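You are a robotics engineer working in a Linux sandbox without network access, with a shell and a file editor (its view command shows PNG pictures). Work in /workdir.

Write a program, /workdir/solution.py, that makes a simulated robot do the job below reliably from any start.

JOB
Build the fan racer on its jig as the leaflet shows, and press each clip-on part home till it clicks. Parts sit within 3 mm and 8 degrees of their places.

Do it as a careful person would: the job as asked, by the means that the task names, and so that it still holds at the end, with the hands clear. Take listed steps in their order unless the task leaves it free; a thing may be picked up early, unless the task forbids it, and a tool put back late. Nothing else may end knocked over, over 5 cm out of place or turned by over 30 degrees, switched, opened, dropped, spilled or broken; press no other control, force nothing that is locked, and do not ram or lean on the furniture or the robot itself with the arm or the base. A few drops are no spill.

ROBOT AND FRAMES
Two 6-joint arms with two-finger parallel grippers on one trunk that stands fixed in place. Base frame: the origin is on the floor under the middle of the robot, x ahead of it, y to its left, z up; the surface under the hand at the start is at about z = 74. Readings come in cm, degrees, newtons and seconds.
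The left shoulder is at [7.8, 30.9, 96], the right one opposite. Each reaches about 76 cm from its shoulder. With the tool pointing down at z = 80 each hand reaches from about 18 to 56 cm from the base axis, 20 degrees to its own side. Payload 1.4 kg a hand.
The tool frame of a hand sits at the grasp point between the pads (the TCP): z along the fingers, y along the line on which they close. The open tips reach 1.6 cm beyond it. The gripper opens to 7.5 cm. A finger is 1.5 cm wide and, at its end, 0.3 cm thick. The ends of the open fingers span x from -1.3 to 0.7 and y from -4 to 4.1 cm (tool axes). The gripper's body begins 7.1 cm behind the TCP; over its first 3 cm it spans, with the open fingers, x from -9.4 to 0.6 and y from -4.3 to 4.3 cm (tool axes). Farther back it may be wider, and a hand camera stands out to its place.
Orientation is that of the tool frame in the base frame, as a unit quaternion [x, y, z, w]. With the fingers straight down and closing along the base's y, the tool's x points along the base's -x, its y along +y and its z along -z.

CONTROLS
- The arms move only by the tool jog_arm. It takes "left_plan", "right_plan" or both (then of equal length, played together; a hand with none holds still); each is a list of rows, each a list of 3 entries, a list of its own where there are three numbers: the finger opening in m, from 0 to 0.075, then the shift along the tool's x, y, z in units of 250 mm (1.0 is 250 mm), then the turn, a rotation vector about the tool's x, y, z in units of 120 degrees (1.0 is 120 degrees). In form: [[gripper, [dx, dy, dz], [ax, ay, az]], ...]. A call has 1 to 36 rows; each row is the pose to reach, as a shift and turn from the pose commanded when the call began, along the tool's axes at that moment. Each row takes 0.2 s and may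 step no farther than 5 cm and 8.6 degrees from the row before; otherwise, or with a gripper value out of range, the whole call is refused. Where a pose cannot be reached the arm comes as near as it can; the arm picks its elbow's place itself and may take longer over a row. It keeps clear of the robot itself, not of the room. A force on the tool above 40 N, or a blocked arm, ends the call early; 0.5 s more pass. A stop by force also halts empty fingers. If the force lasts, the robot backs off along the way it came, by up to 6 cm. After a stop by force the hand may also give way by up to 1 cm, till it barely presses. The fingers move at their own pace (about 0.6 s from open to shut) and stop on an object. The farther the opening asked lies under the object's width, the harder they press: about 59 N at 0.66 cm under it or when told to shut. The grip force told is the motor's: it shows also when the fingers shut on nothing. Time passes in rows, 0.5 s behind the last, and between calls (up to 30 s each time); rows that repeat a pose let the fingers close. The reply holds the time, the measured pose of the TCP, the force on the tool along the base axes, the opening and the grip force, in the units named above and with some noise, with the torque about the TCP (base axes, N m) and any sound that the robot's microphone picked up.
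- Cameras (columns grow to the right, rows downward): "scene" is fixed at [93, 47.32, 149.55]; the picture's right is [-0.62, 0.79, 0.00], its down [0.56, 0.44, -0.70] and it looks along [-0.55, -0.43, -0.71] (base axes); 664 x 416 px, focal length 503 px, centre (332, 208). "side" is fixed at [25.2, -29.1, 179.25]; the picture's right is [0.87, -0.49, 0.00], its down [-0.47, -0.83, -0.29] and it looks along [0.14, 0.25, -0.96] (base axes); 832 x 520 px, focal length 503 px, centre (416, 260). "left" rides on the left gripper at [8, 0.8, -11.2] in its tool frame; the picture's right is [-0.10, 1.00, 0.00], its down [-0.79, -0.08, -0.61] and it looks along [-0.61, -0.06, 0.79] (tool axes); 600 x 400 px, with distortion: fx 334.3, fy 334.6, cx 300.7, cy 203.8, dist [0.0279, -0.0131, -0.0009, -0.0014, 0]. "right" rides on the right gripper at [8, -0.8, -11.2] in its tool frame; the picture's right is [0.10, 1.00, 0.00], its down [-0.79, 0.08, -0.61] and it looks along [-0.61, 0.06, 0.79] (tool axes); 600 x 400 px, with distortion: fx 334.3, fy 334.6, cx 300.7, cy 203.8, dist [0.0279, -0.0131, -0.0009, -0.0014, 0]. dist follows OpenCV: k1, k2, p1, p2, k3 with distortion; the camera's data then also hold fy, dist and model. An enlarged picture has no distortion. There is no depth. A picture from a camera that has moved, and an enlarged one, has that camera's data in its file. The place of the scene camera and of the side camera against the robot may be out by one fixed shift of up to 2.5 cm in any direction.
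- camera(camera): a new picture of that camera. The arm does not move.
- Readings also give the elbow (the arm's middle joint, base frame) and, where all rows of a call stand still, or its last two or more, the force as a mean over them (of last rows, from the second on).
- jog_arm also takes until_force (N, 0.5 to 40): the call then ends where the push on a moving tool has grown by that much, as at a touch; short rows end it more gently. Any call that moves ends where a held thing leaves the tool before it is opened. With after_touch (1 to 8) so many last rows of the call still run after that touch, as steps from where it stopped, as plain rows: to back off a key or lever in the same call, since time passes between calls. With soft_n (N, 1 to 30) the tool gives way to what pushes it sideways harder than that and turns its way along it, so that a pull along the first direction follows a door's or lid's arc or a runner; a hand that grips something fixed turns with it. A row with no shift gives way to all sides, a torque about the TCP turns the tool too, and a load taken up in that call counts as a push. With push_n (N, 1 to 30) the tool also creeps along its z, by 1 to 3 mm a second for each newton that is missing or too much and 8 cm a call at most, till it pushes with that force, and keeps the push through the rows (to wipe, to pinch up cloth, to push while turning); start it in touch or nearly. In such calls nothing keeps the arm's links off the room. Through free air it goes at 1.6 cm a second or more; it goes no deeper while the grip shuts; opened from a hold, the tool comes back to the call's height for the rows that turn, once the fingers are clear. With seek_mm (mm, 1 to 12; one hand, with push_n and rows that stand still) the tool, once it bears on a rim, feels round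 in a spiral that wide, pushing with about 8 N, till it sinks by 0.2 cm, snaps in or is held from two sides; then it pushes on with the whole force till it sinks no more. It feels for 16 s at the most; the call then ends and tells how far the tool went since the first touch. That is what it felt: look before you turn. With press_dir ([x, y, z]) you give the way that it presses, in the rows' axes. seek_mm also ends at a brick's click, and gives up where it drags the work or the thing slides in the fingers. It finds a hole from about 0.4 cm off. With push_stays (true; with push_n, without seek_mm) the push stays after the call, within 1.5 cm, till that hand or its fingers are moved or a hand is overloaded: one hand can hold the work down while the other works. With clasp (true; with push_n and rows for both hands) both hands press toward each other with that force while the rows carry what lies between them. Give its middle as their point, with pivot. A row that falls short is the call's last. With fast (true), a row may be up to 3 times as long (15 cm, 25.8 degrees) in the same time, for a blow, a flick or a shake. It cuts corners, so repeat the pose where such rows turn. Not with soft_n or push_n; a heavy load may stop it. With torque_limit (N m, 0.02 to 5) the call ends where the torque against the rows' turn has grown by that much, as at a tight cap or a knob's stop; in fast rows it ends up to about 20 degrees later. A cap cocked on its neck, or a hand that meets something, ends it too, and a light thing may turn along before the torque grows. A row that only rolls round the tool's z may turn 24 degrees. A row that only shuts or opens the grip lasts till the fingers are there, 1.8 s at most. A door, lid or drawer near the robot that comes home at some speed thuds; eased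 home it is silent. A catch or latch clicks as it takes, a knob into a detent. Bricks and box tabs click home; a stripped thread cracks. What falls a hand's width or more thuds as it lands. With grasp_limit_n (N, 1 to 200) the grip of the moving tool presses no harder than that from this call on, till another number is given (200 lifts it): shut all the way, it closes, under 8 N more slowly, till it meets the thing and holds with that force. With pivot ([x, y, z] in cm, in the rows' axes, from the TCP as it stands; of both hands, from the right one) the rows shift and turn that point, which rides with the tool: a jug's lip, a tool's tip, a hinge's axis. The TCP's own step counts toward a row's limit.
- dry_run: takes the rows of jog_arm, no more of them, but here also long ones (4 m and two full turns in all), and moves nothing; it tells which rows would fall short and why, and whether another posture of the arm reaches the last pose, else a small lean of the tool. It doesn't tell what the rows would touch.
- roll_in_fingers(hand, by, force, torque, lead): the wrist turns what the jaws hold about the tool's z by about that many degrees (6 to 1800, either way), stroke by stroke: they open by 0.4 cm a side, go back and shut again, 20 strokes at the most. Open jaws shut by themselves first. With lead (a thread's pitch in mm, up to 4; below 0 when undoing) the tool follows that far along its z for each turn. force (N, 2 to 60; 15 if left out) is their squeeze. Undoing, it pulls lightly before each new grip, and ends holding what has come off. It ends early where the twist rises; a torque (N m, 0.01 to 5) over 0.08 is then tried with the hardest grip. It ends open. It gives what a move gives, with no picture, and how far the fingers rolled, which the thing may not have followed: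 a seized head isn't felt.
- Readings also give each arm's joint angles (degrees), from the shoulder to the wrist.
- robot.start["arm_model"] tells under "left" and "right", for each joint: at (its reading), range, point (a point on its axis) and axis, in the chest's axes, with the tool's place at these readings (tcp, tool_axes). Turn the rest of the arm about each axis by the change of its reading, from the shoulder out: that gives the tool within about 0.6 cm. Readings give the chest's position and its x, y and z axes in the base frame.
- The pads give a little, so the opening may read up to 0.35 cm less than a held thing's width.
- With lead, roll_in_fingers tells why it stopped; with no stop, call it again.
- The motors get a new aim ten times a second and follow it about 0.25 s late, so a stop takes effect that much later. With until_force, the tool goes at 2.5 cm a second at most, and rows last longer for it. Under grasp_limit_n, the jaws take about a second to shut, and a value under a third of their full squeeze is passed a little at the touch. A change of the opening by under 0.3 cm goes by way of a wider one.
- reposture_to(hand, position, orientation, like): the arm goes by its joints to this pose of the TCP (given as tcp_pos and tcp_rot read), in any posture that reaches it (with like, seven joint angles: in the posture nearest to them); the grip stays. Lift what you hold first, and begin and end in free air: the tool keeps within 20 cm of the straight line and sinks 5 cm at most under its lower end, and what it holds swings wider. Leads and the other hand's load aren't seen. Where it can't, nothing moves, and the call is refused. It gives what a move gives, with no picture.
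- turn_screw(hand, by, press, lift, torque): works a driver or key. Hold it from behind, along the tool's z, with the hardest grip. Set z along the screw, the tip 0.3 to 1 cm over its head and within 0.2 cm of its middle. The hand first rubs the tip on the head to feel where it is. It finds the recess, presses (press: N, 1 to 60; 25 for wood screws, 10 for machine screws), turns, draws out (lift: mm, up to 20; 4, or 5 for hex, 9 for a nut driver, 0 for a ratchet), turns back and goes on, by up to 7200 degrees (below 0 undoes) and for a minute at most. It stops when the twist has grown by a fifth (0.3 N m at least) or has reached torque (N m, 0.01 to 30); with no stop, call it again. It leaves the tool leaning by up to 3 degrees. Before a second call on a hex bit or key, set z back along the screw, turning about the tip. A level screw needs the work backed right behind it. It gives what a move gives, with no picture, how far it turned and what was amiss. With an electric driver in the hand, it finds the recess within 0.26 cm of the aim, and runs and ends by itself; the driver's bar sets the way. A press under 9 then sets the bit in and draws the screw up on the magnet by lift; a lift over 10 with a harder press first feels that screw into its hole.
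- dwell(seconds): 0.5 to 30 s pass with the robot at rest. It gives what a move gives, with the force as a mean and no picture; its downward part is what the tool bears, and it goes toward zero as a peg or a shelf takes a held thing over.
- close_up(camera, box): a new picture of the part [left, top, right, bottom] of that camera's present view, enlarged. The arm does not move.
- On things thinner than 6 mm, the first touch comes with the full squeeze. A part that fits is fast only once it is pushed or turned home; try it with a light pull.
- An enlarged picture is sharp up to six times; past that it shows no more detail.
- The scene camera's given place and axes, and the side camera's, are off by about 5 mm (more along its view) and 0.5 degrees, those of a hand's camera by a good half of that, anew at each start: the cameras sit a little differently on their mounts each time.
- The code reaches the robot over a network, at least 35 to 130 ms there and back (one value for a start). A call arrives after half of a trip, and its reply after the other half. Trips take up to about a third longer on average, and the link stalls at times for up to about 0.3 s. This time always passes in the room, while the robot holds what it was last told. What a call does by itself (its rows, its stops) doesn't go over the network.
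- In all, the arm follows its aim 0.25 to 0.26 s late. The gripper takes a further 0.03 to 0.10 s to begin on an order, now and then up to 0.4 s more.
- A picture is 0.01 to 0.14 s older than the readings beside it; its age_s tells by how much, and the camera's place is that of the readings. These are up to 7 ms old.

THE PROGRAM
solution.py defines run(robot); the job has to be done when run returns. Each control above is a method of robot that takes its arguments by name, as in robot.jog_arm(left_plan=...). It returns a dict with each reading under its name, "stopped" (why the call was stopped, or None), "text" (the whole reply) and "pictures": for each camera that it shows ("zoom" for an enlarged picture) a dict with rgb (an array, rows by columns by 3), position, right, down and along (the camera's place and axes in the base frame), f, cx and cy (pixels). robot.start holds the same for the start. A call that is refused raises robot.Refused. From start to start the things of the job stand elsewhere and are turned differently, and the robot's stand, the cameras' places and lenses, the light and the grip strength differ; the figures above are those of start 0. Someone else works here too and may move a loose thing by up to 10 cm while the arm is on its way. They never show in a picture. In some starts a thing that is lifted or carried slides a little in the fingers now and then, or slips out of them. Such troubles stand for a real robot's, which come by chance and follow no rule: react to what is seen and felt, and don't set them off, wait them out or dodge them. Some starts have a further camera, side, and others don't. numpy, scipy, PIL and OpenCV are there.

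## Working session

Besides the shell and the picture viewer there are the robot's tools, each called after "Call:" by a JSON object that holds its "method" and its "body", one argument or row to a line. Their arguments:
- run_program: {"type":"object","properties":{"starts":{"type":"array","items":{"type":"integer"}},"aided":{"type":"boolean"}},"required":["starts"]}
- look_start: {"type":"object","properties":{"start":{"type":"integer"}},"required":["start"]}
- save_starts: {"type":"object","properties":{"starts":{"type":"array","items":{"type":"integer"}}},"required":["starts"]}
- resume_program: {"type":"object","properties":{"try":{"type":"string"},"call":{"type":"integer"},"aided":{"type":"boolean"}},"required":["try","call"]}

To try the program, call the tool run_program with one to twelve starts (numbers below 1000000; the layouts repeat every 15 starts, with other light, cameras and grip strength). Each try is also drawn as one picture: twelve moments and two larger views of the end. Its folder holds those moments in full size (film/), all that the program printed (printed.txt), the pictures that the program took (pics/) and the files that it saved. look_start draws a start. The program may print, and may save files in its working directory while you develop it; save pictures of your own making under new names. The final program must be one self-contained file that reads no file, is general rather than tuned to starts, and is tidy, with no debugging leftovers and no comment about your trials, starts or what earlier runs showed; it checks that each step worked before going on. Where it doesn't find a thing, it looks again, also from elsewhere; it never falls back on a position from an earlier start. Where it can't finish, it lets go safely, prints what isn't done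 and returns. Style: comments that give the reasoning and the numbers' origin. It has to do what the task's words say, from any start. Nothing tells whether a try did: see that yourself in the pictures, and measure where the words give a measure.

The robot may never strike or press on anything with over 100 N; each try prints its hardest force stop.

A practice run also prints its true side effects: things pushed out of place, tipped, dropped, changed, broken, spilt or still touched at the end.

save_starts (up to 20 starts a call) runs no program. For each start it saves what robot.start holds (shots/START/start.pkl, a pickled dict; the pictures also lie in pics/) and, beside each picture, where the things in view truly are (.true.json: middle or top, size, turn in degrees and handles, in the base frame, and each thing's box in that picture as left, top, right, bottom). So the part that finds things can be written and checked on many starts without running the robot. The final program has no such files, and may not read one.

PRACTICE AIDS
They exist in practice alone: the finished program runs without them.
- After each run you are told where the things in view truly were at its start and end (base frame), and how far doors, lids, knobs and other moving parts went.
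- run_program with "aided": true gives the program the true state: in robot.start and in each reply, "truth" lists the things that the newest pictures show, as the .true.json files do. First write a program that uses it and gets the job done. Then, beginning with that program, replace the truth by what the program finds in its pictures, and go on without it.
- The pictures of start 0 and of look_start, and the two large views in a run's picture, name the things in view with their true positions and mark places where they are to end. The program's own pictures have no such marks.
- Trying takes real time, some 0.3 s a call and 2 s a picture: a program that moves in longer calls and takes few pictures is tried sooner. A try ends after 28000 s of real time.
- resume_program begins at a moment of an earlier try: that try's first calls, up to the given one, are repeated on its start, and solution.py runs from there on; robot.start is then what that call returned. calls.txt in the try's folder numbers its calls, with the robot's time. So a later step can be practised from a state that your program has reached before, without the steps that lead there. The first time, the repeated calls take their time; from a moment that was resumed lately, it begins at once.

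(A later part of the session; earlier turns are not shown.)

```bash
cd /workdir && cat src/a_geo.py src/b_models.py
```

```text
import re
import time
from functools import cached_property, lru_cache
from itertools import product

import cv2
import numpy as np
from scipy.spatial import ConvexHull
from scipy.spatial.transform import Rotation

# ---------------------------------------------------------------------------------------------
# Geometry. Lengths are in cm, poses are 4 x 4 matrices.
# ---------------------------------------------------------------------------------------------
EX, EY, EZ = np.eye(3)
rad, deg = np.radians, np.degrees
norm = np.linalg.norm


def unit(v):
    v = np.asarray(v, float)
    return v / np.maximum(norm(v, axis=-1, keepdims=True), 1e-12)


def rotv(v):
    """The rotation matrix of a rotation vector (radians)."""
    return cv2.Rodrigues(np.asarray(v, float))[0]


def logr(R):
    """The rotation vector of a rotation matrix."""
    return Rotation.from_matrix(R[:3, :3]).as_rotvec()


def pose(R=None, p=(0, 0, 0)):
    T = np.eye(4)
    if R is not None:
        T[:3, :3] = R
    T[:3, 3] = p
    return T


def shift(x, y, z):
    return pose(None, (x, y, z))


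def turn(axis, degrees):
    return pose(rotv(unit(axis) * rad(degrees)))


def inv(T):
    return pose(T[:3, :3].T, -T[:3, :3].T @ T[:3, 3])


def apply(T, points):
    return np.asarray(points, float) @ T[:3, :3].T + T[:3, 3]


def moved(T, v):
    """T shifted by v along the outer axes."""
    return pose(T[:3, :3], T[:3, 3] + v)


def nudged(T, twist):
    """T turned about its own origin by twist[:3] and shifted by twist[3:], in the outer axes."""
    return pose(rotv(twist[:3]) @ T[:3, :3], T[:3, 3] + twist[3:])


def gap(A, B):
    """The twist that nudges B to A."""
    return np.r_[logr(A[:3, :3] @ B[:3, :3].T), A[:3, 3] - B[:3, 3]]


def apart(A, B):
    """How far two poses differ, in cm and degrees."""
    g = gap(A, B)
    return norm(g[3:]), deg(norm(g[:3]))


def skew(v):
    return np.array([[0, -v[2], v[1]], [v[2], 0, -v[0]], [-v[1], v[0], 0]])


def aligning(a, b):
    """The least rotation that takes the direction a to the direction b."""
    c = np.cross(a, b)
    if norm(c) < 1e-9 and np.dot(a, b) < 0:
        return rotv(unit(np.cross(a, [0.31, 0.55, 0.77])) * np.pi)
    return rotv(unit(c) * np.arctan2(norm(c), np.dot(a, b)))


def directions(count):
    """Evenly spread directions: a spiral that goes on by the golden angle."""
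    z, angle = np.linspace(-1, 1, 2 * count + 1)[1::2], 2.39996 * np.arange(count)
    return np.c_[np.sqrt(1 - z * z) * np.cos(angle), np.sqrt(1 - z * z) * np.sin(angle), z]


ALL_ROUND = directions(64)


class Piece:
    """A convex solid of one paint: the hull of some points, grown by a rounding radius. A smooth one
    stands for a curved surface and shows no creases."""

    def __init__(self, points, paint, rounding=0.0, trust=1.0, smooth=False):
        points = np.asarray(points, float)
        hull = ConvexHull(points)
        same = np.abs(hull.equations[:, None] - hull.equations[None]).max(2) < 1e-5
        firsts, face = np.unique(same.argmax(1), return_inverse=True)
        self.normals = hull.equations[firsts, :3]
        self.levels = rounding - hull.equations[firsts, 3]
        edges = [(*np.delete(hull.simplices[i], k), face[i], face[j])
                 for i, others in enumerate(hull.neighbors) for k, j in enumerate(others)
                 if i < j and face[i] != face[j]]
        edges = np.array(edges)
        self.ends = points[edges[:, :2]]
        self.sides = edges[:, 2:]
        self.corners = points[hull.vertices]
        self.middle = (self.corners.min(0) + self.corners.max(0)) / 2
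        self.radius = norm(self.corners - self.middle, axis=1).max() + 1.8 * rounding
        self.paint, self.rounding, self.trust, self.smooth = paint, rounding, trust, smooth


def box(xs, ys, zs, paint, rounding=0.0, trust=1.0):
    spans = [(min(s) + rounding, max(s) - rounding) for s in (xs, ys, zs)]
    return Piece(list(product(*spans)), paint, rounding, trust)


def slab(half_x, half_y, corner, zs, paint, rounding=0.0, at=(0, 0), facets=3):
    """An upright block whose plan has round corners."""
    arc = rad(np.linspace(0, 90, facets + 1))
    plan = [(sx * (half_x - corner + (corner - rounding) * np.cos(a)) + at[0],
             sy * (half_y - corner + (corner - rounding) * np.sin(a)) + at[1])
            for a in arc for sx in (-1, 1) for sy in (-1, 1)]
    return Piece([(x, y, z) for x, y in plan for z in (zs[0] + rounding, zs[1] - rounding)], paint, rounding)


def lathe(profile, axis, at, paint, facets=20, trust=1.0, smooth=False):
    """A convex solid of revolution from (height, radius) pairs along the axis with that number."""
    arc = np.arange(facets) * 2 * np.pi / facets
    fair = 2 / (1 + np.cos(np.pi / facets))     # so that the facets lie as far in as the corners lie out
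    points = [(h, r * fair * np.cos(a), r * fair * np.sin(a)) for h, r in profile for a in arc]
    return Piece(np.roll(points, axis, axis=1) + at, paint, trust=trust, smooth=smooth)


def prism(outline, axis, span, paint, rounding=0.0, trust=1.0):
    """An outline in the two other axes (in their natural order), drawn out along the axis with that number."""
    return Piece([np.insert(np.array(p, float), axis, h) for p in outline for h in span], paint, rounding, trust)


class Shape(list):
    """The pieces that make up one thing."""

    def __init__(self, pieces):
        super().__init__(pieces)
        self.middles, self.radii = np.array([p.middle for p in self]), np.array([p.radius for p in self])
        corners = np.vstack([p.corners + p.rounding * np.sign(p.corners - p.middle) for p in self])
        self.hull = corners[ConvexHull(corners).vertices]
        self.middle = (corners.min(0) + corners.max(0)) / 2
        self.radius = norm(corners - self.middle, axis=1).max()

    @cached_property
    def skin(self):
        """Its surface in some 200 patches: their middles, their paints, and the area that each shows to each of ALL_ROUND."""
        line = np.linspace(-self.radius, self.radius, 36)
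        grid = np.array(list(product(line, line, [0])))
        hits = []
        for k, direction in enumerate(ALL_ROUND):
            rays = unit(grid @ (aligning(EZ, direction) @ rotv(k * EZ)).T - 100 * direction)
            reach, who, paint, normal = cast(self.middle + 100 * direction, rays, [(self, np.eye(4))])
            hits.append(np.c_[self.middle + 100 * direction + rays * reach[:, None], normal, paint, np.full(len(rays), k)][who == 0])
        hits = np.vstack(hits)
        for size in 0.3 * 1.15 ** np.arange(16):
            keys = np.c_[np.floor(hits[:, :3] / size), np.abs(hits[:, 3:6]).argmax(1), hits[:, 6]] @ 100.0 ** np.arange(5)
            _, first, patch, counts = np.unique(keys, return_index=True, return_inverse=True, return_counts=True)
            if len(first) < 220:
                break
        middles = np.array([np.bincount(patch, c) for c in hits.T[:3]]).T / counts[:, None]
        areas = np.zeros((len(ALL_ROUND), len(first)), np.float32)
        np.add.at(areas, (hits[:, 7].astype(int), patch), (line[1] - line[0]) ** 2)
        return middles.astype(np.float32), hits[first, 6].astype(int), areas


def toward(rays, middles, radii):
    """Which rays from the origin pass through which spheres."""
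    clear = (middles ** 2).sum(-1) - radii ** 2
    return (rays @ middles.T > np.sqrt(np.maximum(clear, 0))) | (clear < 0)


def cast(origin, rays, solids):
    """What each ray meets first among solids, a list of (shape, pose): its range, the solid's
    number (-1 for none), the piece's paint and the normal there."""
    n = len(rays)
    reach, who = np.full(n, 1e4), np.full(n, -1)
    paint, normal = np.full(n, -1), np.zeros((n, 3))
    for number, (shape, T) in enumerate(solids):
        some = np.flatnonzero(toward(rays, apply(T, shape.middle) - origin, shape.radius))
        if not len(some):
            continue
        o, d = (origin - T[:3, 3]) @ T[:3, :3], rays[some] @ T[:3, :3]
        near = toward(d, shape.middles - o, shape.radii)
        for k in np.flatnonzero(near.any(0)):
            piece, which = shape[k], some[near[:, k]]
            slope = piece.normals @ d[near[:, k]].T
            t = (piece.levels - piece.normals @ o)[:, None] / np.where(np.abs(slope) < 1e-9, 1e-9, slope)
            entry = np.where(slope < 0, t, -1e9)
            first = entry.max(0)
            hit = (first < np.where(slope < 0, 1e9, t).min(0)) & (first > 0) & (first < reach[which])
            which = which[hit]
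            reach[which], who[which], paint[which] = first[hit], number, piece.paint
            normal[which] = piece.normals[entry[:, hit].argmax(0)] @ T[:3, :3].T
    return reach, who, paint, normal


def skyline(pieces, T, xs, ys):
    """The height of the top of some pieces at the pose T over a grid; -inf beside them."""
    top = np.full((len(xs), len(ys)), -np.inf, np.float32)
    for piece in pieces:
        corners, normals = apply(T, piece.corners), piece.normals @ T[:3, :3].T
        rows, columns = (slice(*np.searchsorted(line, (c.min() - piece.rounding, c.max() + piece.rounding)))
                         for line, c in zip((xs, ys), corners.T))
        room = piece.levels + normals @ T[:3, 3] - xs[rows, None, None] * normals[:, 0] - ys[columns, None] * normals[:, 1]
        upward = normals[:, 2] > -1e-6
        heights = room / np.where(upward, np.maximum(normals[:, 2], 1e-6), normals[:, 2])
        high, low = heights[..., upward].min(-1), heights[..., ~upward].max(-1)
        top[rows, columns] = np.maximum(top[rows, columns], np.where(low <= high, high, -np.inf))
    return top

# ---------------------------------------------------------------------------------------------
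# Models
# ---------------------------------------------------------------------------------------------
# Each paint's usual tone in the pictures (log red/green, log blue/green, log brightness), and how much
# each of the three varies with light and shade.
PAINTS = dict(
    MAT=((-0.23, -0.19, 4.32), (0.05, 0.04, 0.35)), WOOD=((0.17, -0.29, 4.86), (0.07, 0.09, 0.4)),
    BOARD=((0.25, -0.38, 4.1), (0.07, 0.07, 0.6)), WHITE=((0.05, -0.08, 5.05), (0.05, 0.05, 0.4)),
    LABEL=((0.08, -0.16, 5.1), (0.05, 0.05, 0.4)), COPPER=((0.54, -0.46, 4.3), (0.1, 0.1, 0.4)),
    BRASS=((0.2, -0.45, 4.5), (0.07, 0.12, 0.4)), BLACK=((0.0, -0.04, 3.7), (0.07, 0.06, 0.55)),
    BLUE=((-0.41, 0.38, 4.45), (0.12, 0.07, 0.45)), ORANGE=((0.65, -0.73, 4.3), (0.1, 0.18, 0.45)),
    RED=((0.99, -0.15, 4.15), (0.17, 0.08, 0.5)), YELLOW=((0.2, -1.12, 4.7), (0.05, 0.22, 0.35)),
    PINK=((0.48, 0.07, 4.9), (0.1, 0.05, 0.35)), STEEL=((-0.02, -0.04, 4.65), (0.07, 0.06, 0.45)),
    CHROME=((-0.2, -0.2, 4.05), (0.18, 0.1, 0.5)), PRINT=((-0.22, 0.18, 4.55), (0.24, 0.19, 0.5)),
    HOLE=((0.9, -0.2, 3.2), (0.3, 0.2, 0.4)), HIDDEN=((0.03, -0.07, 3.8), (0.07, 0.07, 0.55)),
    ROOM=((0.05, -0.08, 4.6), (0.25, 0.25, 0.9)))
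(MAT, WOOD, BOARD, WHITE, LABEL, COPPER, BRASS, BLACK, BLUE, ORANGE, RED, YELLOW, PINK, STEEL, CHROME, PRINT,
 HOLE, HIDDEN, ROOM) = range(len(PAINTS))
TONES, PLAY = np.array(list(PAINTS.values())).swapaxes(0, 1)

# All sizes below were measured by fitting these shapes to close views of the kit. A part's frame is the
# one it has on the car: x toward the rear, z up, the origin in the middle of its underside.
BOTH = (-1, 1)
TABLE_Z, MAT_Z, PLATE_Z = 74.0, 75.2, 76.6
MAT_HALF = np.array([15.95, 36.9])
AXLES = (-9.0, 2.0)
WHEEL, MOTOR_RADIUS, GUARD_MIDDLE = 1.86, 1.38, 4.39


def peg(x, y, paint=WHITE, z=0.0, tall=0.8):
    return lathe([(z, 0.245), (z + tall - 0.18, 0.245), (z + tall, 0.12)], 2, (x, y, 0), paint, 12)


def wall(inner, out, thick, tall, axis, span, paint, lip=0.17, slope=0.23):
    """An upright wall whose inner top edge is chamfered; out is 1 or -1, tall its two heights."""
    foot, top = tall
    section = ((0, foot), (thick, foot), (thick, top), (thick - lip, top), (0, top - slope))
    return prism([(inner + out * u, z) for u, z in section], axis, span, paint)


def mat_model():
    """The mat on the table, with its label and the kit's wooden holders. The origin is the middle of its top."""
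    xs, ys = np.outer(MAT_HALF, BOTH)
    pieces = [box(xs, ys, (-0.03, 0), MAT), box(xs, ys, (-1.2, -0.03), BOARD, trust=0),
              box((-15.54, -13.55), (-7.45, 7.45), (-0.02, 0.005), LABEL),
              box((-19, 62), (-62, 62), (-3, -1.2), WOOD, trust=0),
              lathe([(0, 0.42), (1.0, 0.42)], 2, (0.5, -30.47, 0), BOARD, 10, trust=0),
              *(box((x - 0.22, x + 0.22), (-31.85, -28.75), (0, 0.4), BOARD, trust=0) for x in (8.8, 11.2)),
              *(lathe([(0, 0.25), (0.8, 0.25)], 2, (-9.95, y, 0), BOARD, 8, trust=0) for y in (-27.45, -28.5))]
    return pieces + [box((4.74, 12.3), (y - 0.21, y + 0.21), (0, 0.37), BOARD, trust=0.5) for y in (21.21, 23.73, 29.74, 32.28)]


def chassis_model():
    """The chassis on its jig. The origin is the middle of the plate's top."""
    pieces = [slab(13.42, 2.41, 0.53, (-0.58, 0), WHITE, 0.04), box((-14, 14), (-2.4, 2.4), (-1.4, -0.58), BOARD, trust=0.3)]
    pieces += [peg(x, 0) for x in (4.6, 6.6, 11.5, 12.55)]
    for s in BOTH:
        pieces.append(box((s * 13.45, s * 14.02), (-1.61, 1.61), (-0.58, -0.17), BOARD, 0.03, 0.5))
        pieces += [box((x - 0.9, x + 0.9), (s * 2.44, s * 3.0), (-1.4, -0.17), BOARD, 0.03, 0.5) for x in (-3.7, 7.8)]
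        pieces += [peg(-12.4, s * 0.9), peg(-4.5, s * 1.93), peg(-0.7, s * 0.7, BRASS), peg(10, s * 2.0)]
        pieces.append(box((-2.03, 4.39), (s * 0.51, s * 0.89), (-0.1, 0.005), COPPER))
        for a in AXLES:
            pieces += [peg(a + s * 0.9, 0), box((a - 0.18, a + 0.18), (s * 1.7, s * 2.31), (0, 0.44), WHITE)]
            pieces += [wall(a + t * 0.18, t, 0.48, (0, 1.2), 1, (s * 1.7, s * 2.31), WHITE, 0.23, 0.36) for t in BOTH]
        end = -4.525 + s * 2.475     # the battery's bay
        pieces.append(wall(end, s, 0.31, (0, 0.7), 1, (-1.35, 1.35), WHITE))
        pieces += [wall(t * 1.35, t, 0.31, (0, 0.7), 0, (end + s * 0.31, end - s * 0.6), WHITE) for t in BOTH]
    return pieces


def wheels_model():
    """Its origin is the middle of the axle."""
    tyres = [lathe([(s * 2.61, WHEEL), (s * 3.47, WHEEL)], 1, (0, 0, 0), BLACK, 24) for s in BOTH]
    return tyres + [lathe([(-2.61, 0.15), (2.61, 0.15)], 1, (0, 0, 0), STEEL, 10)]


def battery_model():
    top, inside = (1.56, 1.684), (-1.29, 1.29)
    return [box((-2.43, 2.11), (-1.32, 1.32), (0, 1.68), PRINT, 0.1),
            box((-2.4, -1.11), inside, top, WHITE, 0.05), box((1.67, 2.08), inside, top, WHITE, 0.05),
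            box((2, 2.114), (-1.22, 1.22), (0.1, 1.58), BLACK, trust=0),
            box((-2.434, -2.3), (-1.22, 1.22), (0.1, 1.58), CHROME, trust=0),
            *(lathe([(2.11, r), (2.44, r)], 0, (0, y, 0.84), STEEL, 8, 0.2) for y, r in ((-0.65, 0.27), (0.65, 0.37)))]


def bridge(half_x, half_y, tall, inner, under, paint):
    """A bar on two legs."""
    xs = (-half_x, half_x)
    legs = [box(xs, (s * inner, s * half_y), (0, under + 0.1), paint, 0.05) for s in BOTH]
    return [box(xs, (-half_y, half_y), (under, tall), paint, 0.05)] + legs


def keeper_model():
    legs = [box((s * 0.25, s * 1.395), (-1.4, 1.4), (0, 0.95), BLUE, 0.06) for s in BOTH]
    return [box((-1.395, 1.395), (-1.4, 1.4), (0.85, 1.49), BLUE, 0.06)] + legs


def jumper_model():
    """Only the two holes in its underside tell that from its top."""
    holes = [lathe([(-0.005, 0.28), (0.02, 0.28)], 2, (0, s * 0.7, 0), HOLE, 10) for s in BOTH]
    return [slab(0.7, 1.3, 0.35, (0, 1.97), RED, 0.1)] + holes


def bumper_model():
    return [slab(1.2, 2.89, 0.82, (0, 1.25), ORANGE, 0.06)] + [peg(0, s * 1.9, ORANGE, 1.25, 0.75) for s in BOTH]


def lamp_model():
    dome = [(0.95, 0.71), (1.26, 0.7), (1.6, 0.59), (1.78, 0.33)]
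    return [lathe([(0, 0.75), (0.95, 0.75)], 2, (0, 0, 0), CHROME), lathe(dome, 2, (0, 0, 0), YELLOW, smooth=True)]


def pylon_model():
    """The tray's front wall is the lower one, to let the motor's tabs pass."""
    pieces = [slab(1.8, 1.29, 0.25, (0, 1.15), ORANGE, 0.06, facets=2),
              box((-1.17, 1.17), (-0.84, 0.84), (1.05, 2.7), ORANGE, 0.08), box((-2.26, 2.26), (-1.74, 1.74), (2.63, 3.0), ORANGE)]
    for s, height in zip(BOTH, (3.3, 3.72)):
        pieces += [wall(s * 1.43, s, 0.31, (3.0, 4.0), 0, (-2.26, 2.26), ORANGE),
                   wall(s * 1.95, s, 0.31, (3.0, height), 1, (-1.43, 1.43), ORANGE, slope=0.2),
                   box((-1.22, 1.22), (s * 1.74, s * 2.1), (2.9, 3.25), ORANGE, trust=0.3)]
        pieces += [wall(t * 0.93, t, 0.29, (3.25, 4.0), 1, (s * 1.74, s * 2.1), ORANGE, 0.1) for t in BOTH]
    return pieces


def motor_model():
    """Its origin is the middle of the can; the shaft points along x."""
    r, at = MOTOR_RADIUS, (0, 0, 0)
    return [lathe([(-1.885, r - 0.06), (-1.825, r), (1.825, r), (1.885, r - 0.06)], 0, at, STEEL, 24),
            lathe([(-2.16, 0.49), (2.14, 0.49)], 0, at, STEEL, 12), lathe([(2.14, 0.115), (3.3, 0.115)], 0, at, STEEL, 10)]


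def propeller_model():
    """Its z runs along the hub, from the mouth of the hole to the nose. A station of a blade is its
    radius, its two edges and their heights."""
    stations = ((0.4, 0.5, -0.4, 0.88, 0.2), (1.0, 1.04, -0.77, 0.9, 0.12), (1.6, 1.3, -0.96, 0.89, 0.12),
                (2.2, 1.35, -1.0, 0.87, 0.14), (2.8, 1.16, -0.8, 0.79, 0.2), (3.39, 0.7, -0.23, 0.65, 0.38))
    rims = np.array([[(r, y, z + skin) for y, z in ((a, za), (b, zb)) for skin in (-0.03, 0.03)] for r, a, b, za, zb in stations])
    blades = [Piece(apply(turn(EZ, angle), rims[k:k + 2].reshape(-1, 3)), PINK, smooth=True)
              for angle in (63.3, 183.3, 303.3) for k in range(len(rims) - 1)]
    return [lathe([(0, 0.6), (0.9, 0.56), (1.0, 0.45)], 2, (0, 0, 0), PINK, 14)] + blades


def guard_model():
    """The spokes lie in its rear face."""
    def ring(radii, xs, count, trust):
        fair, step = 2 / (1 + np.cos(np.pi / count)), 2 * np.pi / count
        return [prism([(fair * r * np.sin(a), GUARD_MIDDLE - fair * r * np.cos(a)) for r in radii for a in (k * step, (k + 1) * step)],
                      0, xs, BLACK, trust=trust) for k in range(count)]

    rear = (0.3, 0.59)
    spoke = np.array([(0, r, w) for r in (0.95, 3.72) for w in (-0.09, 0.09)])
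    spokes = [prism(apply(turn(EX, 60 * k), spoke)[:, 1:] + (0, GUARD_MIDDLE), 0, rear, BLACK, trust=0.3) for k in range(6)]
    rings = ring((3.71, 3.97), (-0.59, 0.59), 24, 1) + ring((2.15, 2.33), rear, 12, 0.2) + ring((0.72, 0.96), rear, 8, 0.2)
    return [box((-0.59, 0.59), (-2.41, 2.41), (0, 1.07), BLACK, 0.04)] + rings + spokes


def fin_model():
    blade = [(-0.9, 1.1), (0.9, 1.1), (2.38, 3.4), (2.38, 7.25), (0.35, 7.25), (-0.9, 4.37)]
    return [slab(1.06, 0.8, 0.32, (0, 1.15), ORANGE, 0.06, facets=2), prism(blade, 1, (-0.1, 0.1), ORANGE)]


SHAPES = {kind: Shape(pieces) for kind, pieces in dict(
    wheels=wheels_model(), keeper=keeper_model(), battery=battery_model(), bumper=bumper_model(), lamp=lamp_model(),
    jumper=jumper_model(), strap=bridge(0.8, 2.41, 2.15, 1.46, 1.8, BLACK), pylon=pylon_model(), motor=motor_model(),
    clamp=bridge(0.9, 2.1, 2.97, 1.76, 2.67, BLUE), propeller=propeller_model(), guard=guard_model(), fin=fin_model()).items()}
MAT_SHAPE, CHASSIS_SHAPE = Shape(mat_model()), Shape(chassis_model())
# The leaflet is an A3 sheet that leans back by 1 in 2. Its origin is the middle of its foot.
LEAFLET_SHAPE = Shape([prism([(0, 0), (13.4, 26.8), (14, 0)], 1, (-21, 21), ROOM, trust=0)])
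MAT_LINES = np.array([[(x, -36, 0), (x, 36, 0)] for x in range(-15, 16, 5)] + [[(-15, y, 0), (15, y, 0)] for y in range(-35, 36, 5)], float)
CHASSIS_ON_MAT = shift(4.52, 0.02, PLATE_Z - MAT_Z) @ turn(EZ, -90)
MOTOR_ON_MAT = shift(10.0, -30.37, MOTOR_RADIUS) @ turn(EZ, -90)
PROPELLER_ON_MAT = shift(0.5, -30.47, 1.0) @ turn(EZ, -90)
GUARD_ON_MAT = shift(-0.48, -21.98, 0) @ turn(EZ, -90)

# A finger's sections from its tip back: z, the x of its slanting edge, and how far its inner and its
# outer face lie outside the opening. Its straight edge is at x = 0.6.
TIP = 1.6
FINGER = np.array([(TIP, -0.58, 0.01, 0.31), (-1.08, -3.0, 0.09, 0.78), (-5, -6.7, 0.45, 2.38), (-7.2, -9.4, 0.6, 2.9)])


def fingers_model(opening, paint, grown=0.0):
    r = 0.06
    sections = [[(x, opening / 2 + y, min(z, TIP - r)) for x in (back + r, 0.6 - r) for y in (inner + r, outer - r)]
                for z, back, inner, outer in FINGER]
    return Shape(Piece(np.vstack(sections[k:k + 2]) * (1, s, 1), paint, r + grown, trust=k < 2, smooth=True) for s in BOTH for k in range(3))
```

```bash
cd /workdir && cat src/b_parts.py src/c_fit.py
```

```text
def across(axis, low, high=None, slack=0.035):
    """A pair of faces to pinch: a frame whose z is the axis across them, and their heights in it."""
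    return pose(aligning(unit(axis), EZ)), low, -low if high is None else high, slack


def turns(axis, count):
    return np.array([turn(axis, 360 * k / count) for k in range(count)])


class Kind:
    """What is to be known about one kind of part.

    pinches: its pairs of faces; alike: the turns that leave it looking the same; lead: how far over its
    seat it first meets the car; axis: the one that it is round about; spins: the turns that its seat leaves free."""

    def __init__(self, paint, pinches, alike=turns(EZ, 2), lead=0.8, clips=True, axis=None, spins=None):
        self.paint, self.pinches, self.alike, self.lead, self.clips, self.axis = paint, pinches, alike, lead, clips, axis
        self.spins = alike if spins is None else spins

    def righted(self, T):
        """A round part's pose, rolled till its z is uppermost."""
        if self.axis is None or self.axis[2]:
            return T
        up = T[2, :3] - self.axis * (T[2, :3] @ self.axis)
        return T @ turn(self.axis, deg(np.arctan2(np.cross(EZ, up) @ self.axis, up[2])))

    def off(self, A, B):
        """How far the pose A is from the nearest look-alike of B, in cm and degrees."""
        if self.axis is not None:
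            B = B @ pose(rotv(self.axis * (logr(inv(B) @ A) @ self.axis)))
            return norm(A[:3, 3] - B[:3, 3]), deg(np.arccos(min((A[:3, :3] @ self.axis @ (B @ self.alike)[:, :3, :3] @ self.axis).max(), 1)))
        return min(apart(A, T) for T in B @ self.alike)

    def same(self, A, B):
        cm, degrees = self.off(A, B)
        return cm < 0.6 and degrees < 25


AS_IT_IS = turns(EZ, 1)
KINDS = dict(
    wheels=Kind(BLACK, [across(EX, -WHEEL)], lead=0.75, clips=False, axis=EY),
    keeper=Kind(BLUE, [across(EX, -1.395), across(EY, -1.4), across(EZ, 0, 1.49)]),
    battery=Kind(PRINT, [across(EX, -2.43, 2.44), across(EY, -1.32), across(EZ, 0, 1.68)], AS_IT_IS, 0.7, clips=False),
    jumper=Kind(RED, [across(EX, -0.7), across(EY, -1.3), across(EZ, 0, 1.97)]),
    strap=Kind(BLACK, [across(EX, -0.8), across(EY, -2.41)]),
    bumper=Kind(ORANGE, [across(EX, -1.2), across(EY, -2.89), across(EZ, 0, 1.25)]),
    lamp=Kind(YELLOW, [across(EX, -0.75, slack=0.05)], turns(EZ, 20), 0.75, axis=EZ),
    pylon=Kind(ORANGE, [across(EX, -2.26), across(EY, -2.1), across(EX, -1.8), across(EY, -1.29)], AS_IT_IS),
    motor=Kind(STEEL, [across(EY, -MOTOR_RADIUS)], AS_IT_IS, 1.0, clips=False, axis=EX),
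    clamp=Kind(BLUE, [across(EX, -0.9), across(EY, -2.1)]),
    propeller=Kind(PINK, [], turns(EZ, 3), 1.0, spins=turns(EZ, 36)),
    fin=Kind(ORANGE, [across(EX, -1.06), across(EY, -0.1), across(EY, -0.8), across(EX, -0.9, 2.38)], AS_IT_IS),
    guard=Kind(BLACK, [across(EX, -0.59)], AS_IT_IS))

# The leaflet's steps in their order: each part with its seat on the chassis. The far lamp goes on before
# the near one, over which the fingers pass, and the fin before the guard, which would be in their way.
STEPS = [("wheels", shift(AXLES[0], 0, 0.6)), ("wheels", shift(AXLES[1], 0, 0.6)),
         ("keeper", shift(AXLES[0], 0, 0)), ("keeper", shift(AXLES[1], 0, 0)),
         ("battery", shift(-4.52, 0, 0)), ("jumper", shift(-0.7, 0, 0)), ("strap", shift(-4.5, 0, 0)),
         ("bumper", shift(-12.4, 0, 0)), ("lamp", shift(-12.4, 1.9, 1.25)), ("lamp", shift(-12.4, -1.9, 1.25)),
         ("pylon", shift(5.6, 0, 0)), ("motor", shift(5.6, 0, 3.0 + MOTOR_RADIUS)), ("clamp", shift(5.6, 0, 3.23)),
         ("propeller", shift(7.95, 0, 3.0 + MOTOR_RADIUS) @ turn(EY, 90)),
         ("fin", shift(11.85, 0, 0)), ("guard", shift(10, 0, 0))]

# ---------------------------------------------------------------------------------------------
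# Measuring: the edges of the models are fitted to the edges in the pictures.
# ---------------------------------------------------------------------------------------------
class Node:
    """An unknown pose, with what is believed about it before any picture is looked at."""

    def __init__(self, T, cm=None, degrees=None, spread=None):
        self.T, self.prior = T.copy(), T.copy()
        self.free = cm is not None or spread is not None
        if cm is not None:
            spread = np.diag(np.r_[rad(np.ones(3) * degrees), np.ones(3) * cm] ** 2)
        self.spread = spread if self.free else np.zeros((6, 6))
        self.firmness = np.linalg.inv(spread) if self.free else None


class Thing:
    """A model at a pose. Only things with a weight have their edges measured; all of them hide others."""

    def __init__(self, shape, node, weight=1.0, lines=None):
        self.shape, self.weight, self.lines = shape, weight, lines
        self.node = node if isinstance(node, Node) else Node(node)


def camera_pose(picture):
    u, _, v = np.linalg.svd(np.array([picture["right"], picture["down"], picture["along"]], float).T)
    return pose(u @ v, picture["position"])


def tones(rgb):
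    """Two hues and the brightness as logarithms, so that light and colour cast only add to them."""
    r, g, b = np.moveaxis(np.log(np.asarray(rgb, np.float32) + 8), -1, 0)
    return np.stack([r - g, b - g, (r + g + b) / 3], -1)


class View:
    """A picture without distortion, the node of its camera, and the fingers that stand in its way."""

    def __init__(self, picture, eye, tint=(0, 0, 0), hand=None):
        rgb = np.ascontiguousarray(picture["rgb"][..., :3])
        self.f, self.centre = float(picture["f"]), np.array([picture["cx"], picture["cy"]], float)
        if picture.get("dist") is not None:
            K = np.array([[self.f, 0, self.centre[0] - 0.5], [0, self.f, self.centre[1] - 0.5], [0, 0, 1]])
            raw = K.copy()
            raw[1, 1] = picture.get("fy", self.f)
            rgb = cv2.undistort(rgb, raw, np.array(picture["dist"], float), None, K)
        self.rgb = cv2.GaussianBlur(rgb.astype(np.float32), (0, 0), 0.7)
        self.size = np.array(rgb.shape[1::-1])
        self.eye, self.tint, self.hand = eye, np.array(tint, float), hand

    def pixels(self, points):
        inside = apply(inv(self.eye.T), points)
        return inside[..., :2] / np.maximum(inside[..., 2:], 1e-3) * self.f + self.centre

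    def rays(self, pixels):
        flat = (np.asarray(pixels, float) - self.centre) / self.f
        return unit(np.concatenate([flat, np.ones(flat.shape[:-1] + (1,))], -1)) @ self.eye.T[:3, :3].T

    def grid(self, cell):
        return np.stack(np.meshgrid(*((np.arange(n // cell) + 0.5) * cell for n in self.size)), -1)

    def holds(self, pixels, margin=0):
        return ((pixels > margin) & (pixels < self.size - margin)).all(-1)

    def colours(self, pixels):
        where = np.asarray(pixels - 0.5, np.float32).reshape(len(pixels), -1, 2)
        found = cv2.remap(self.rgb, where, None, cv2.INTER_LINEAR, borderMode=cv2.BORDER_REPLICATE)
        return found.reshape(pixels.shape[:-1] + (3,))

    def solids(self, things):
        found = [(t.shape, t.node.T) for t in things]
        return found + [(self.hand[0], self.eye.T @ self.hand[1])] if self.hand else found


def model_edges(thing, origin):
    """The outlines and creases of a thing as seen from origin: their ends, the way out of the
    solid, whether each is an outline, whether it is smooth, its rounding and how far it is trusted."""
    T, found = thing.node.T, []
    o = (origin - T[:3, 3]) @ T[:3, :3]
    for piece in thing.shape:
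        if not piece.trust:
            continue
        a, b = piece.normals[piece.sides[:, 0]], piece.normals[piece.sides[:, 1]]
        to = o - piece.ends[:, 0]
        front_a, front_b = (a * to).sum(1) > 0, (b * to).sum(1) > 0
        outline = front_a != front_b
        crease = front_a & front_b & ((a * b).sum(1) < 0.8) & (not piece.smooth)     # it bends by over 37 degrees
        keep = outline | crease
        ends, outline, mean = piece.ends[keep], outline[keep], unit(a + b)[keep]
        across = unit(np.cross(ends[:, 1] - ends[:, 0], to[keep]))
        across *= np.where((across * mean).sum(1) < 0, -1, 1)[:, None]
        ends = ends + piece.rounding * np.where(outline[:, None], across, mean)[:, None]
        found.append(np.c_[ends.reshape(-1, 6), across, outline,
                           np.full((len(ends), 3), (piece.smooth, piece.rounding, piece.trust))])
    found = np.vstack(found) if found else np.zeros((0, 13))
    ends, out = apply(T, found[:, :6].reshape(-1, 2, 3)), found[:, 6:9] @ T[:3, :3].T
    return ends, out, *(found[:, 9:11].T > 0), *found[:, 11:].T


def spaced(view, ends, spacing):
    """Points about spacing pixels apart on those parts of some segments that lie in the view, and
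    the segment of each."""
    inside = apply(inv(view.eye.T), ends)
    low, high = np.zeros(len(ends)), np.ones(len(ends))
    (left, top), (right, bottom) = (4 - view.centre) / view.f, (view.size - 4 - view.centre) / view.f
    for wall in ((1, 0, -left), (-1, 0, right), (0, 1, -top), (0, -1, bottom)):
        a, b = (inside @ wall).T
        cut = a / np.where(np.abs(a - b) < 1e-9, 1e-9, a - b)
        low, high = np.where(a < 0, np.maximum(low, cut), low), np.where(b < 0, np.minimum(high, cut), high)
        high[(a < 0) & (b < 0)] = -1
    cuts = np.c_[low, np.maximum(low, high)]
    tips = inside[:, :1] + cuts[..., None] * (inside[:, 1:] - inside[:, :1])
    depth = np.maximum(tips[..., 2], 1e-3)
    length = norm(np.diff(tips[..., :2] / depth[..., None], axis=1)[:, 0], axis=1) * view.f
    golden = np.arange(len(ends)) * 0.618 % 1      # short segments take turns at getting a point
    counts = np.where(high > low, np.minimum(length / spacing + golden, 40), 0).astype(int)
    which = np.repeat(np.arange(len(ends)), counts)
    s = (np.arange(len(which)) - np.repeat(np.cumsum(counts) - counts, counts) + 0.5) / counts[which]
    s = s * depth[which, 0] / (s * depth[which, 0] + (1 - s) * depth[which, 1])     # evenly in the picture
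    s = cuts[which, 0] + s * (cuts[which, 1] - cuts[which, 0])
    return ends[which, 0] + s[:, None] * (ends[which, 1] - ends[which, 0]), which


class Marks:
    """Points on the visible edges (or printed lines) of one thing in one view, and where they are found."""

    def __init__(self, view, things, thing, spacing, printed=False):
        self.view, self.thing, self.printed = view, thing, printed
        origin, T = view.eye.T[:3, 3], thing.node.T
        if printed:
            ends = apply(T, thing.lines)
            out, outline = np.cross(ends[:, 1] - ends[:, 0], EZ), np.zeros(len(ends), bool)
            smooth, rounding, trust = outline, np.zeros(len(ends)), np.ones(len(ends))
        else:
            ends, out, outline, smooth, rounding, trust = model_edges(thing, origin)
        points, which = spaced(view, ends, spacing)
        self.count = len(points)
        if not self.count:
            return
        far = norm(points - origin, axis=1)
        pixels = view.pixels(points)
        along = unit(view.pixels(points + 0.01 * unit(ends[which, 1] - ends[which, 0])) - pixels)
        across = along[:, ::-1] * (1, -1)
        across *= np.where(((view.pixels(points + 0.01 * unit(out[which])) - pixels) * across).sum(1) < 0, -1, 1)[:, None]
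        # A ray to each side tells whether the edge is in sight and which colours meet there.
        side = (1.5 + 0.5 * rounding[which] * view.f / far)[:, None] * across
        side = side * 4 if printed else side
        solids, me = view.solids(things), things.index(thing)
        hits = cast(origin, view.rays(np.vstack([pixels - side, pixels + side])), solids)
        reach, who, paint, normal = (h.reshape(2, self.count, *h.shape[1:]) for h in hits)
        slack = 0.25 + 8 * norm(side, axis=1) * far / view.f
        keep = (who[0] == me) & (np.abs(reach[0] - far) < slack) & (reach[1] > far - slack)
        keep &= (who[1] == me) | (outline[which] & (reach[1] > far - 0.3))
        keep &= (paint[1] != HIDDEN) & (paint[0] != HIDDEN)
        if printed:
            keep &= (paint == MAT).all(0)
        else:
            keep &= (paint[0] != paint[1]) | (((normal[0] * normal[1]).sum(1) < 0.85) & ~smooth[which])
        self.count = int(keep.sum())
        self.points, self.across = apply(inv(T), points[keep]), across[keep]
        self.paint, self.lit = paint[:, keep], normal[:, keep, 2]
        self.scale = view.f / far[keep]
        # The points of one edge err together, so a long edge counts for less than their number.
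        crowd = np.bincount(which[keep], minlength=1)[which[keep]] * spacing / self.scale
        self.trust = trust[which[keep]] * thing.weight * spacing / self.scale / np.sqrt(0.3 * np.maximum(crowd, 0.3))
        self.trust = np.minimum(self.trust, thing.weight) * np.where(self.paint[0] == self.paint[1], 0.4, 1)

    def search(self, reach):
        """Finds the likeliest edge within reach pixels across each point."""
        view = self.view
        self.pixels = view.pixels(apply(self.thing.node.T, self.points))
        steps = np.arange(-reach - 4, reach + 5)
        grid = self.pixels[:, None] + steps[:, None] * self.across[:, None]
        along = (self.across[:, ::-1] * (1, -1))[:, None]
        rgb = sum(view.colours(grid + k * along) for k in (-2, 0, 2)) / 3
        tone = tones(rgb) - view.tint
        at = lambda a, k: a[:, 3 + k:len(steps) - 3 + k]
        if self.printed:
            light = tone[..., 2]
            strength = at(light, 0) - (at(light, -3) + at(light, 3)) / 2
            ridge = at(light, 0) - np.maximum(at(light, -3), at(light, 3))
            hue = ((at(tone, 3) + at(tone, -3))[..., :2] / 2 - TONES[MAT, :2]) / 0.2
            score = np.clip(ridge / 0.06, 0, 1) * np.exp(-0.5 * (hue ** 2).sum(-1))
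        else:
            inner, outer = (at(tone, -2) + at(tone, -3)) / 2, (at(tone, 2) + at(tone, 3)) / 2
            strength = norm(at(rgb, 1) - at(rgb, -1), axis=-1) / (at(rgb, 0).mean(-1) + 25) ** 0.5
            want, play = TONES[self.paint][:, :, None], PLAY[self.paint][:, :, None]
            same = (self.paint[0] == self.paint[1])[:, None, None]
            step = want[0] - want[1] + 0.4 * (self.lit[0] - self.lit[1])[:, None, None] * EZ
            bleed = 0.2 * norm(step[..., :2], axis=-1, keepdims=True)     # a bright paint tints its neighbour
            miss = ((inner - outer - step) / (np.hypot(*play) * np.where(same, (1, 1, 0.7), 1) + bleed)) ** 2
            for seen, k in ((inner, 0), (outer, 1)):
                miss[..., :2] += 0.5 * ((seen - want[k])[..., :2] / (np.hypot(play[k][..., :2], 0.06) + bleed)) ** 2
            score = strength ** 2 / (strength ** 2 + 0.6) / (1 + miss.sum(-1) / 6) ** 3
        before, here, after = strength[:, :-2], strength[:, 1:-1], strength[:, 2:]
        score = score[:, 1:-1] * ((here >= before) & (here > after)) * view.holds(grid[:, 4:-4], 3)
        best = (score / (1 + (steps[4:-4] / reach) ** 2)).argmax(1)
        before, here, after, self.score = (a[np.arange(self.count), best] for a in (before, here, after, score))
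        self.offset = steps[4:-4][best] + 0.5 * (after - before) / np.maximum(2 * here - before - after, 1e-6)
        self.score = np.minimum(self.score / 0.5, 1)

    def errors(self):
        """How far the found edges lie from the model's (pixels), and how that changes as a point moves."""
        view, points = self.view, apply(self.thing.node.T, self.points)
        inside = apply(inv(view.eye.T), points)
        error = self.offset - ((view.pixels(points) - self.pixels) * self.across).sum(1)
        slope = np.c_[self.across, -(self.across * inside[:, :2]).sum(1) / inside[:, 2]] * view.f / inside[:, 2:]
        return error, slope @ view.eye.T[:3, :3].T, points

    def noise(self):
        """An edge is found to about half a pixel, and the models are right to about 0.15 mm."""
        return np.hypot(0.45, 0.015 * self.scale)


class Tie:
    """The belief that one node (a held part) keeps the pose relative in the frame of another (a camera)."""

    def __init__(self, carrier, rider, relative, spread):
        self.carrier, self.rider, self.relative, self.firmness = carrier, rider, relative, np.linalg.inv(spread)

    def terms(self):
        R, arm = self.carrier.T[:3, :3], self.rider.T[:3, 3] - self.carrier.T[:3, 3]
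        by_rider = np.kron(np.eye(2), R.T)
        by_carrier = -by_rider @ np.block([[np.eye(3), np.zeros((3, 3))], [-skew(arm), np.eye(3)]])
        return gap(inv(self.carrier.T) @ self.rider.T, self.relative), by_carrier, by_rider


class Fit:
    """Fits all free nodes of some views and things at once, searching ever closer (reaches, in cm at
    the thing) to where the last round left the edges."""

    def __init__(self, views, things, reaches=(0.5, 0.25, 0.12, 0.06), tie=None, spacing=7):
        nodes = [v.eye for v in views] + [t.node for t in things] + ([tie.carrier, tie.rider] if tie else [])
        self.nodes = [n for n in dict.fromkeys(nodes) if n.free]
        self.tie = tie
        for reach in reaches:
            self.marks = []
            for view, thing in product(views, things):
                if thing.weight and (view.eye.free or thing.node.free or not self.nodes):
                    sparse = spacing if thing.node.free else 2 * spacing
                    self.marks.append(Marks(view, things, thing, sparse))
                    if thing.lines is not None and reach < 1.6:     # farther off, one line passes for the next
                        self.marks.append(Marks(view, things, thing, sparse, printed=True))
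            self.marks = [m for m in self.marks if m.count]
            for m in self.marks:
                m.reach = int(np.clip(reach * np.median(m.scale), 3, 60))
                m.search(m.reach)
            for narrowing in (1, 0.5, 0.25, 0.15):
                self.improve(narrowing)

    def span(self, node):
        k = 6 * self.nodes.index(node)
        return slice(k, k + 6)

    def improve(self, narrowing):
        """One Gauss-Newton step, in which edges that are far off count for little."""
        n = 6 * len(self.nodes)
        H, g = np.zeros((n, n)), np.zeros(n)
        for node in self.nodes:
            H[self.span(node), self.span(node)] += node.firmness
            g[self.span(node)] += node.firmness @ gap(node.prior, node.T)
        for m in self.marks:
            error, slope, points = m.errors()
            noise = m.noise()
            m.agreed = m.score / (1 + (error / np.maximum(2.5 * noise, narrowing * m.reach)) ** 2) ** 2
            J = np.zeros((m.count, n))
            for node, sign in ((m.thing.node, 1), (m.view.eye, -1)):
                if node.free:
                    J[:, self.span(node)] += sign * np.c_[np.cross(points - node.T[:3, 3], slope), slope]
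            weighted = J.T * (m.agreed * m.trust / noise ** 2)
            H, g = H + weighted @ J, g + weighted @ error
        if self.tie:
            error, J = self.tie_terms()
            H, g = H + J.T @ self.tie.firmness @ J, g - J.T @ self.tie.firmness @ error
        self.spread = np.linalg.inv(H)
        step = self.spread @ g
        for node in self.nodes:
            node.T = nudged(node.T, step[self.span(node)])
            node.spread = self.spread[self.span(node), self.span(node)]

    def tie_terms(self):
        error, by_carrier, by_rider = self.tie.terms()
        J = np.zeros((6, 6 * len(self.nodes)))
        for node, by in ((self.tie.carrier, by_carrier), (self.tie.rider, by_rider)):
            if node.free:
                J[:, self.span(node)] = by
        return error, J

    def support(self, thing=None, view=None, printed=False):
        """The share of the expected edges that was found in its place, and how many were expected."""
        chosen = [m for m in self.marks
                  if thing in (None, m.thing) and view in (None, m.view) and m.printed == printed]
        total = sum(m.trust.sum() for m in chosen)
        return sum((m.agreed * m.trust).sum() for m in chosen) / max(total, 1e-6), sum(m.count for m in chosen)


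def mat_tint(view, things):
    """The colour cast and exposure of a view: how far the mat in it lies from its usual tone."""
    grid = view.grid(20).reshape(-1, 2)
    on_mat = cast(view.eye.T[:3, 3], view.rays(grid), view.solids(things))[2] == MAT
    found = tones(view.colours(grid[on_mat])) - TONES[MAT] if on_mat.sum() > 25 else view.tint[None]
    green = found[:, 0] < np.percentile(found[:, 0], 15) + 0.12     # whatever else may be there is redder
    return np.median(found[green], 0)


def paint_likes(rgb, tint):
    """For each pixel, how like each paint it is. The tails are heavy because of sheen and reflections."""
    tone, weights = (tones(rgb) - tint).astype(np.float32), PLAY ** -2
    terms = np.concatenate([tone ** 2, tone, np.ones_like(tone[..., :1])], -1)
    miss = terms @ np.c_[weights, -2 * weights * TONES, (weights * TONES ** 2).sum(1)].T.astype(np.float32)
    return (1 + miss / 8) ** -5.5 / PLAY.prod(1).astype(np.float32)


def paint_odds(rgb, tint):
    """For each pixel, how likely each of the plain paints is."""
    like = paint_likes(rgb, tint)
    like[..., [HIDDEN, CHROME, PRINT, HOLE]] = 0
    return like / like.sum(-1, keepdims=True)


def align_roughly(view, things, rng):
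    """Moves a camera, within what is believed of it, to where the colours of its picture agree best with
    the things. The edge fit takes over from there."""
    eye, cell = view.eye, view.size[0] / 100
    columns, rows = np.meshgrid(*(np.arange(cell / 2, n, cell) for n in view.size))
    rays = view.rays(np.c_[columns.ravel(), rows.ravel()])
    reach, who, paint, _ = cast(eye.T[:3, 3], rays, view.solids(things))
    painted = paint.reshape(rows.shape).astype(np.float32)
    hidden = cv2.dilate((painted == HIDDEN).astype(np.uint8), np.ones((3, 3))) > 0
    kernel = np.ones((9, 9))
    border = (cv2.dilate(painted, kernel) != cv2.erode(painted, kernel)) & ~hidden & (painted >= 0)
    chosen = rng.permutation(np.flatnonzero(border))[:1500]
    if len(chosen) < 50:
        return
    points, paint = eye.T[:3, 3] + rays[chosen] * reach[chosen, None], paint[chosen]
    weight = np.bincount(paint)[paint] ** -0.4      # small patches tell more than their size
    odds = paint_odds(cv2.resize(view.rgb, None, fx=2 / cell, fy=2 / cell, interpolation=cv2.INTER_AREA), view.tint)
    for alike in ([WOOD, BOARD, LABEL, BRASS], [WHITE, LABEL, STEEL], [BLACK, STEEL], [ORANGE, COPPER]):
        odds[..., alike] = np.maximum(odds[..., alike], 0.7 * odds[..., alike].sum(-1, keepdims=True))
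    odds[..., [CHROME, PRINT]] = odds[..., [MAT, BLUE]]
    blind = cv2.resize(hidden.astype(np.uint8), odds.shape[1::-1], interpolation=cv2.INTER_NEAREST) > 0
    odds[blind] = 0.4
    mean, spread, firmness = np.zeros(6), 2 * eye.spread, np.linalg.inv(eye.spread)
    for blur in (3, 2.5, 2, 1.5, 1, 1):
        soft = cv2.copyMakeBorder(cv2.GaussianBlur(odds.astype(np.float32), (0, 0), blur), 1, 1, 1, 1, cv2.BORDER_CONSTANT)
        soft[[0, -1]] = soft[:, [0, -1]] = 0.4
        twists = rng.multivariate_normal(mean, spread, 400)
        turns = Rotation.from_rotvec(twists[:, :3]).as_matrix() @ eye.T[:3, :3]
        inside = (points - eye.T[:3, 3] - twists[:, None, 3:]) @ turns
        at = (inside[..., :2] / np.maximum(inside[..., 2:], 1e-3) * view.f + view.centre) * 2 / cell + 1
        at = np.clip(at, 0, np.array(soft.shape[1::-1]) - 1).astype(int)
        score = soft[at[..., 1], at[..., 0], paint] @ weight / weight.sum()
        best = twists[np.argsort(0.001 * (twists @ firmness * twists).sum(1) - score)[:30]]
        mean, spread = best.mean(0), 1.3 * np.cov(best.T) + 0.003 * eye.spread
    eye.T = nudged(eye.T, mean)
```

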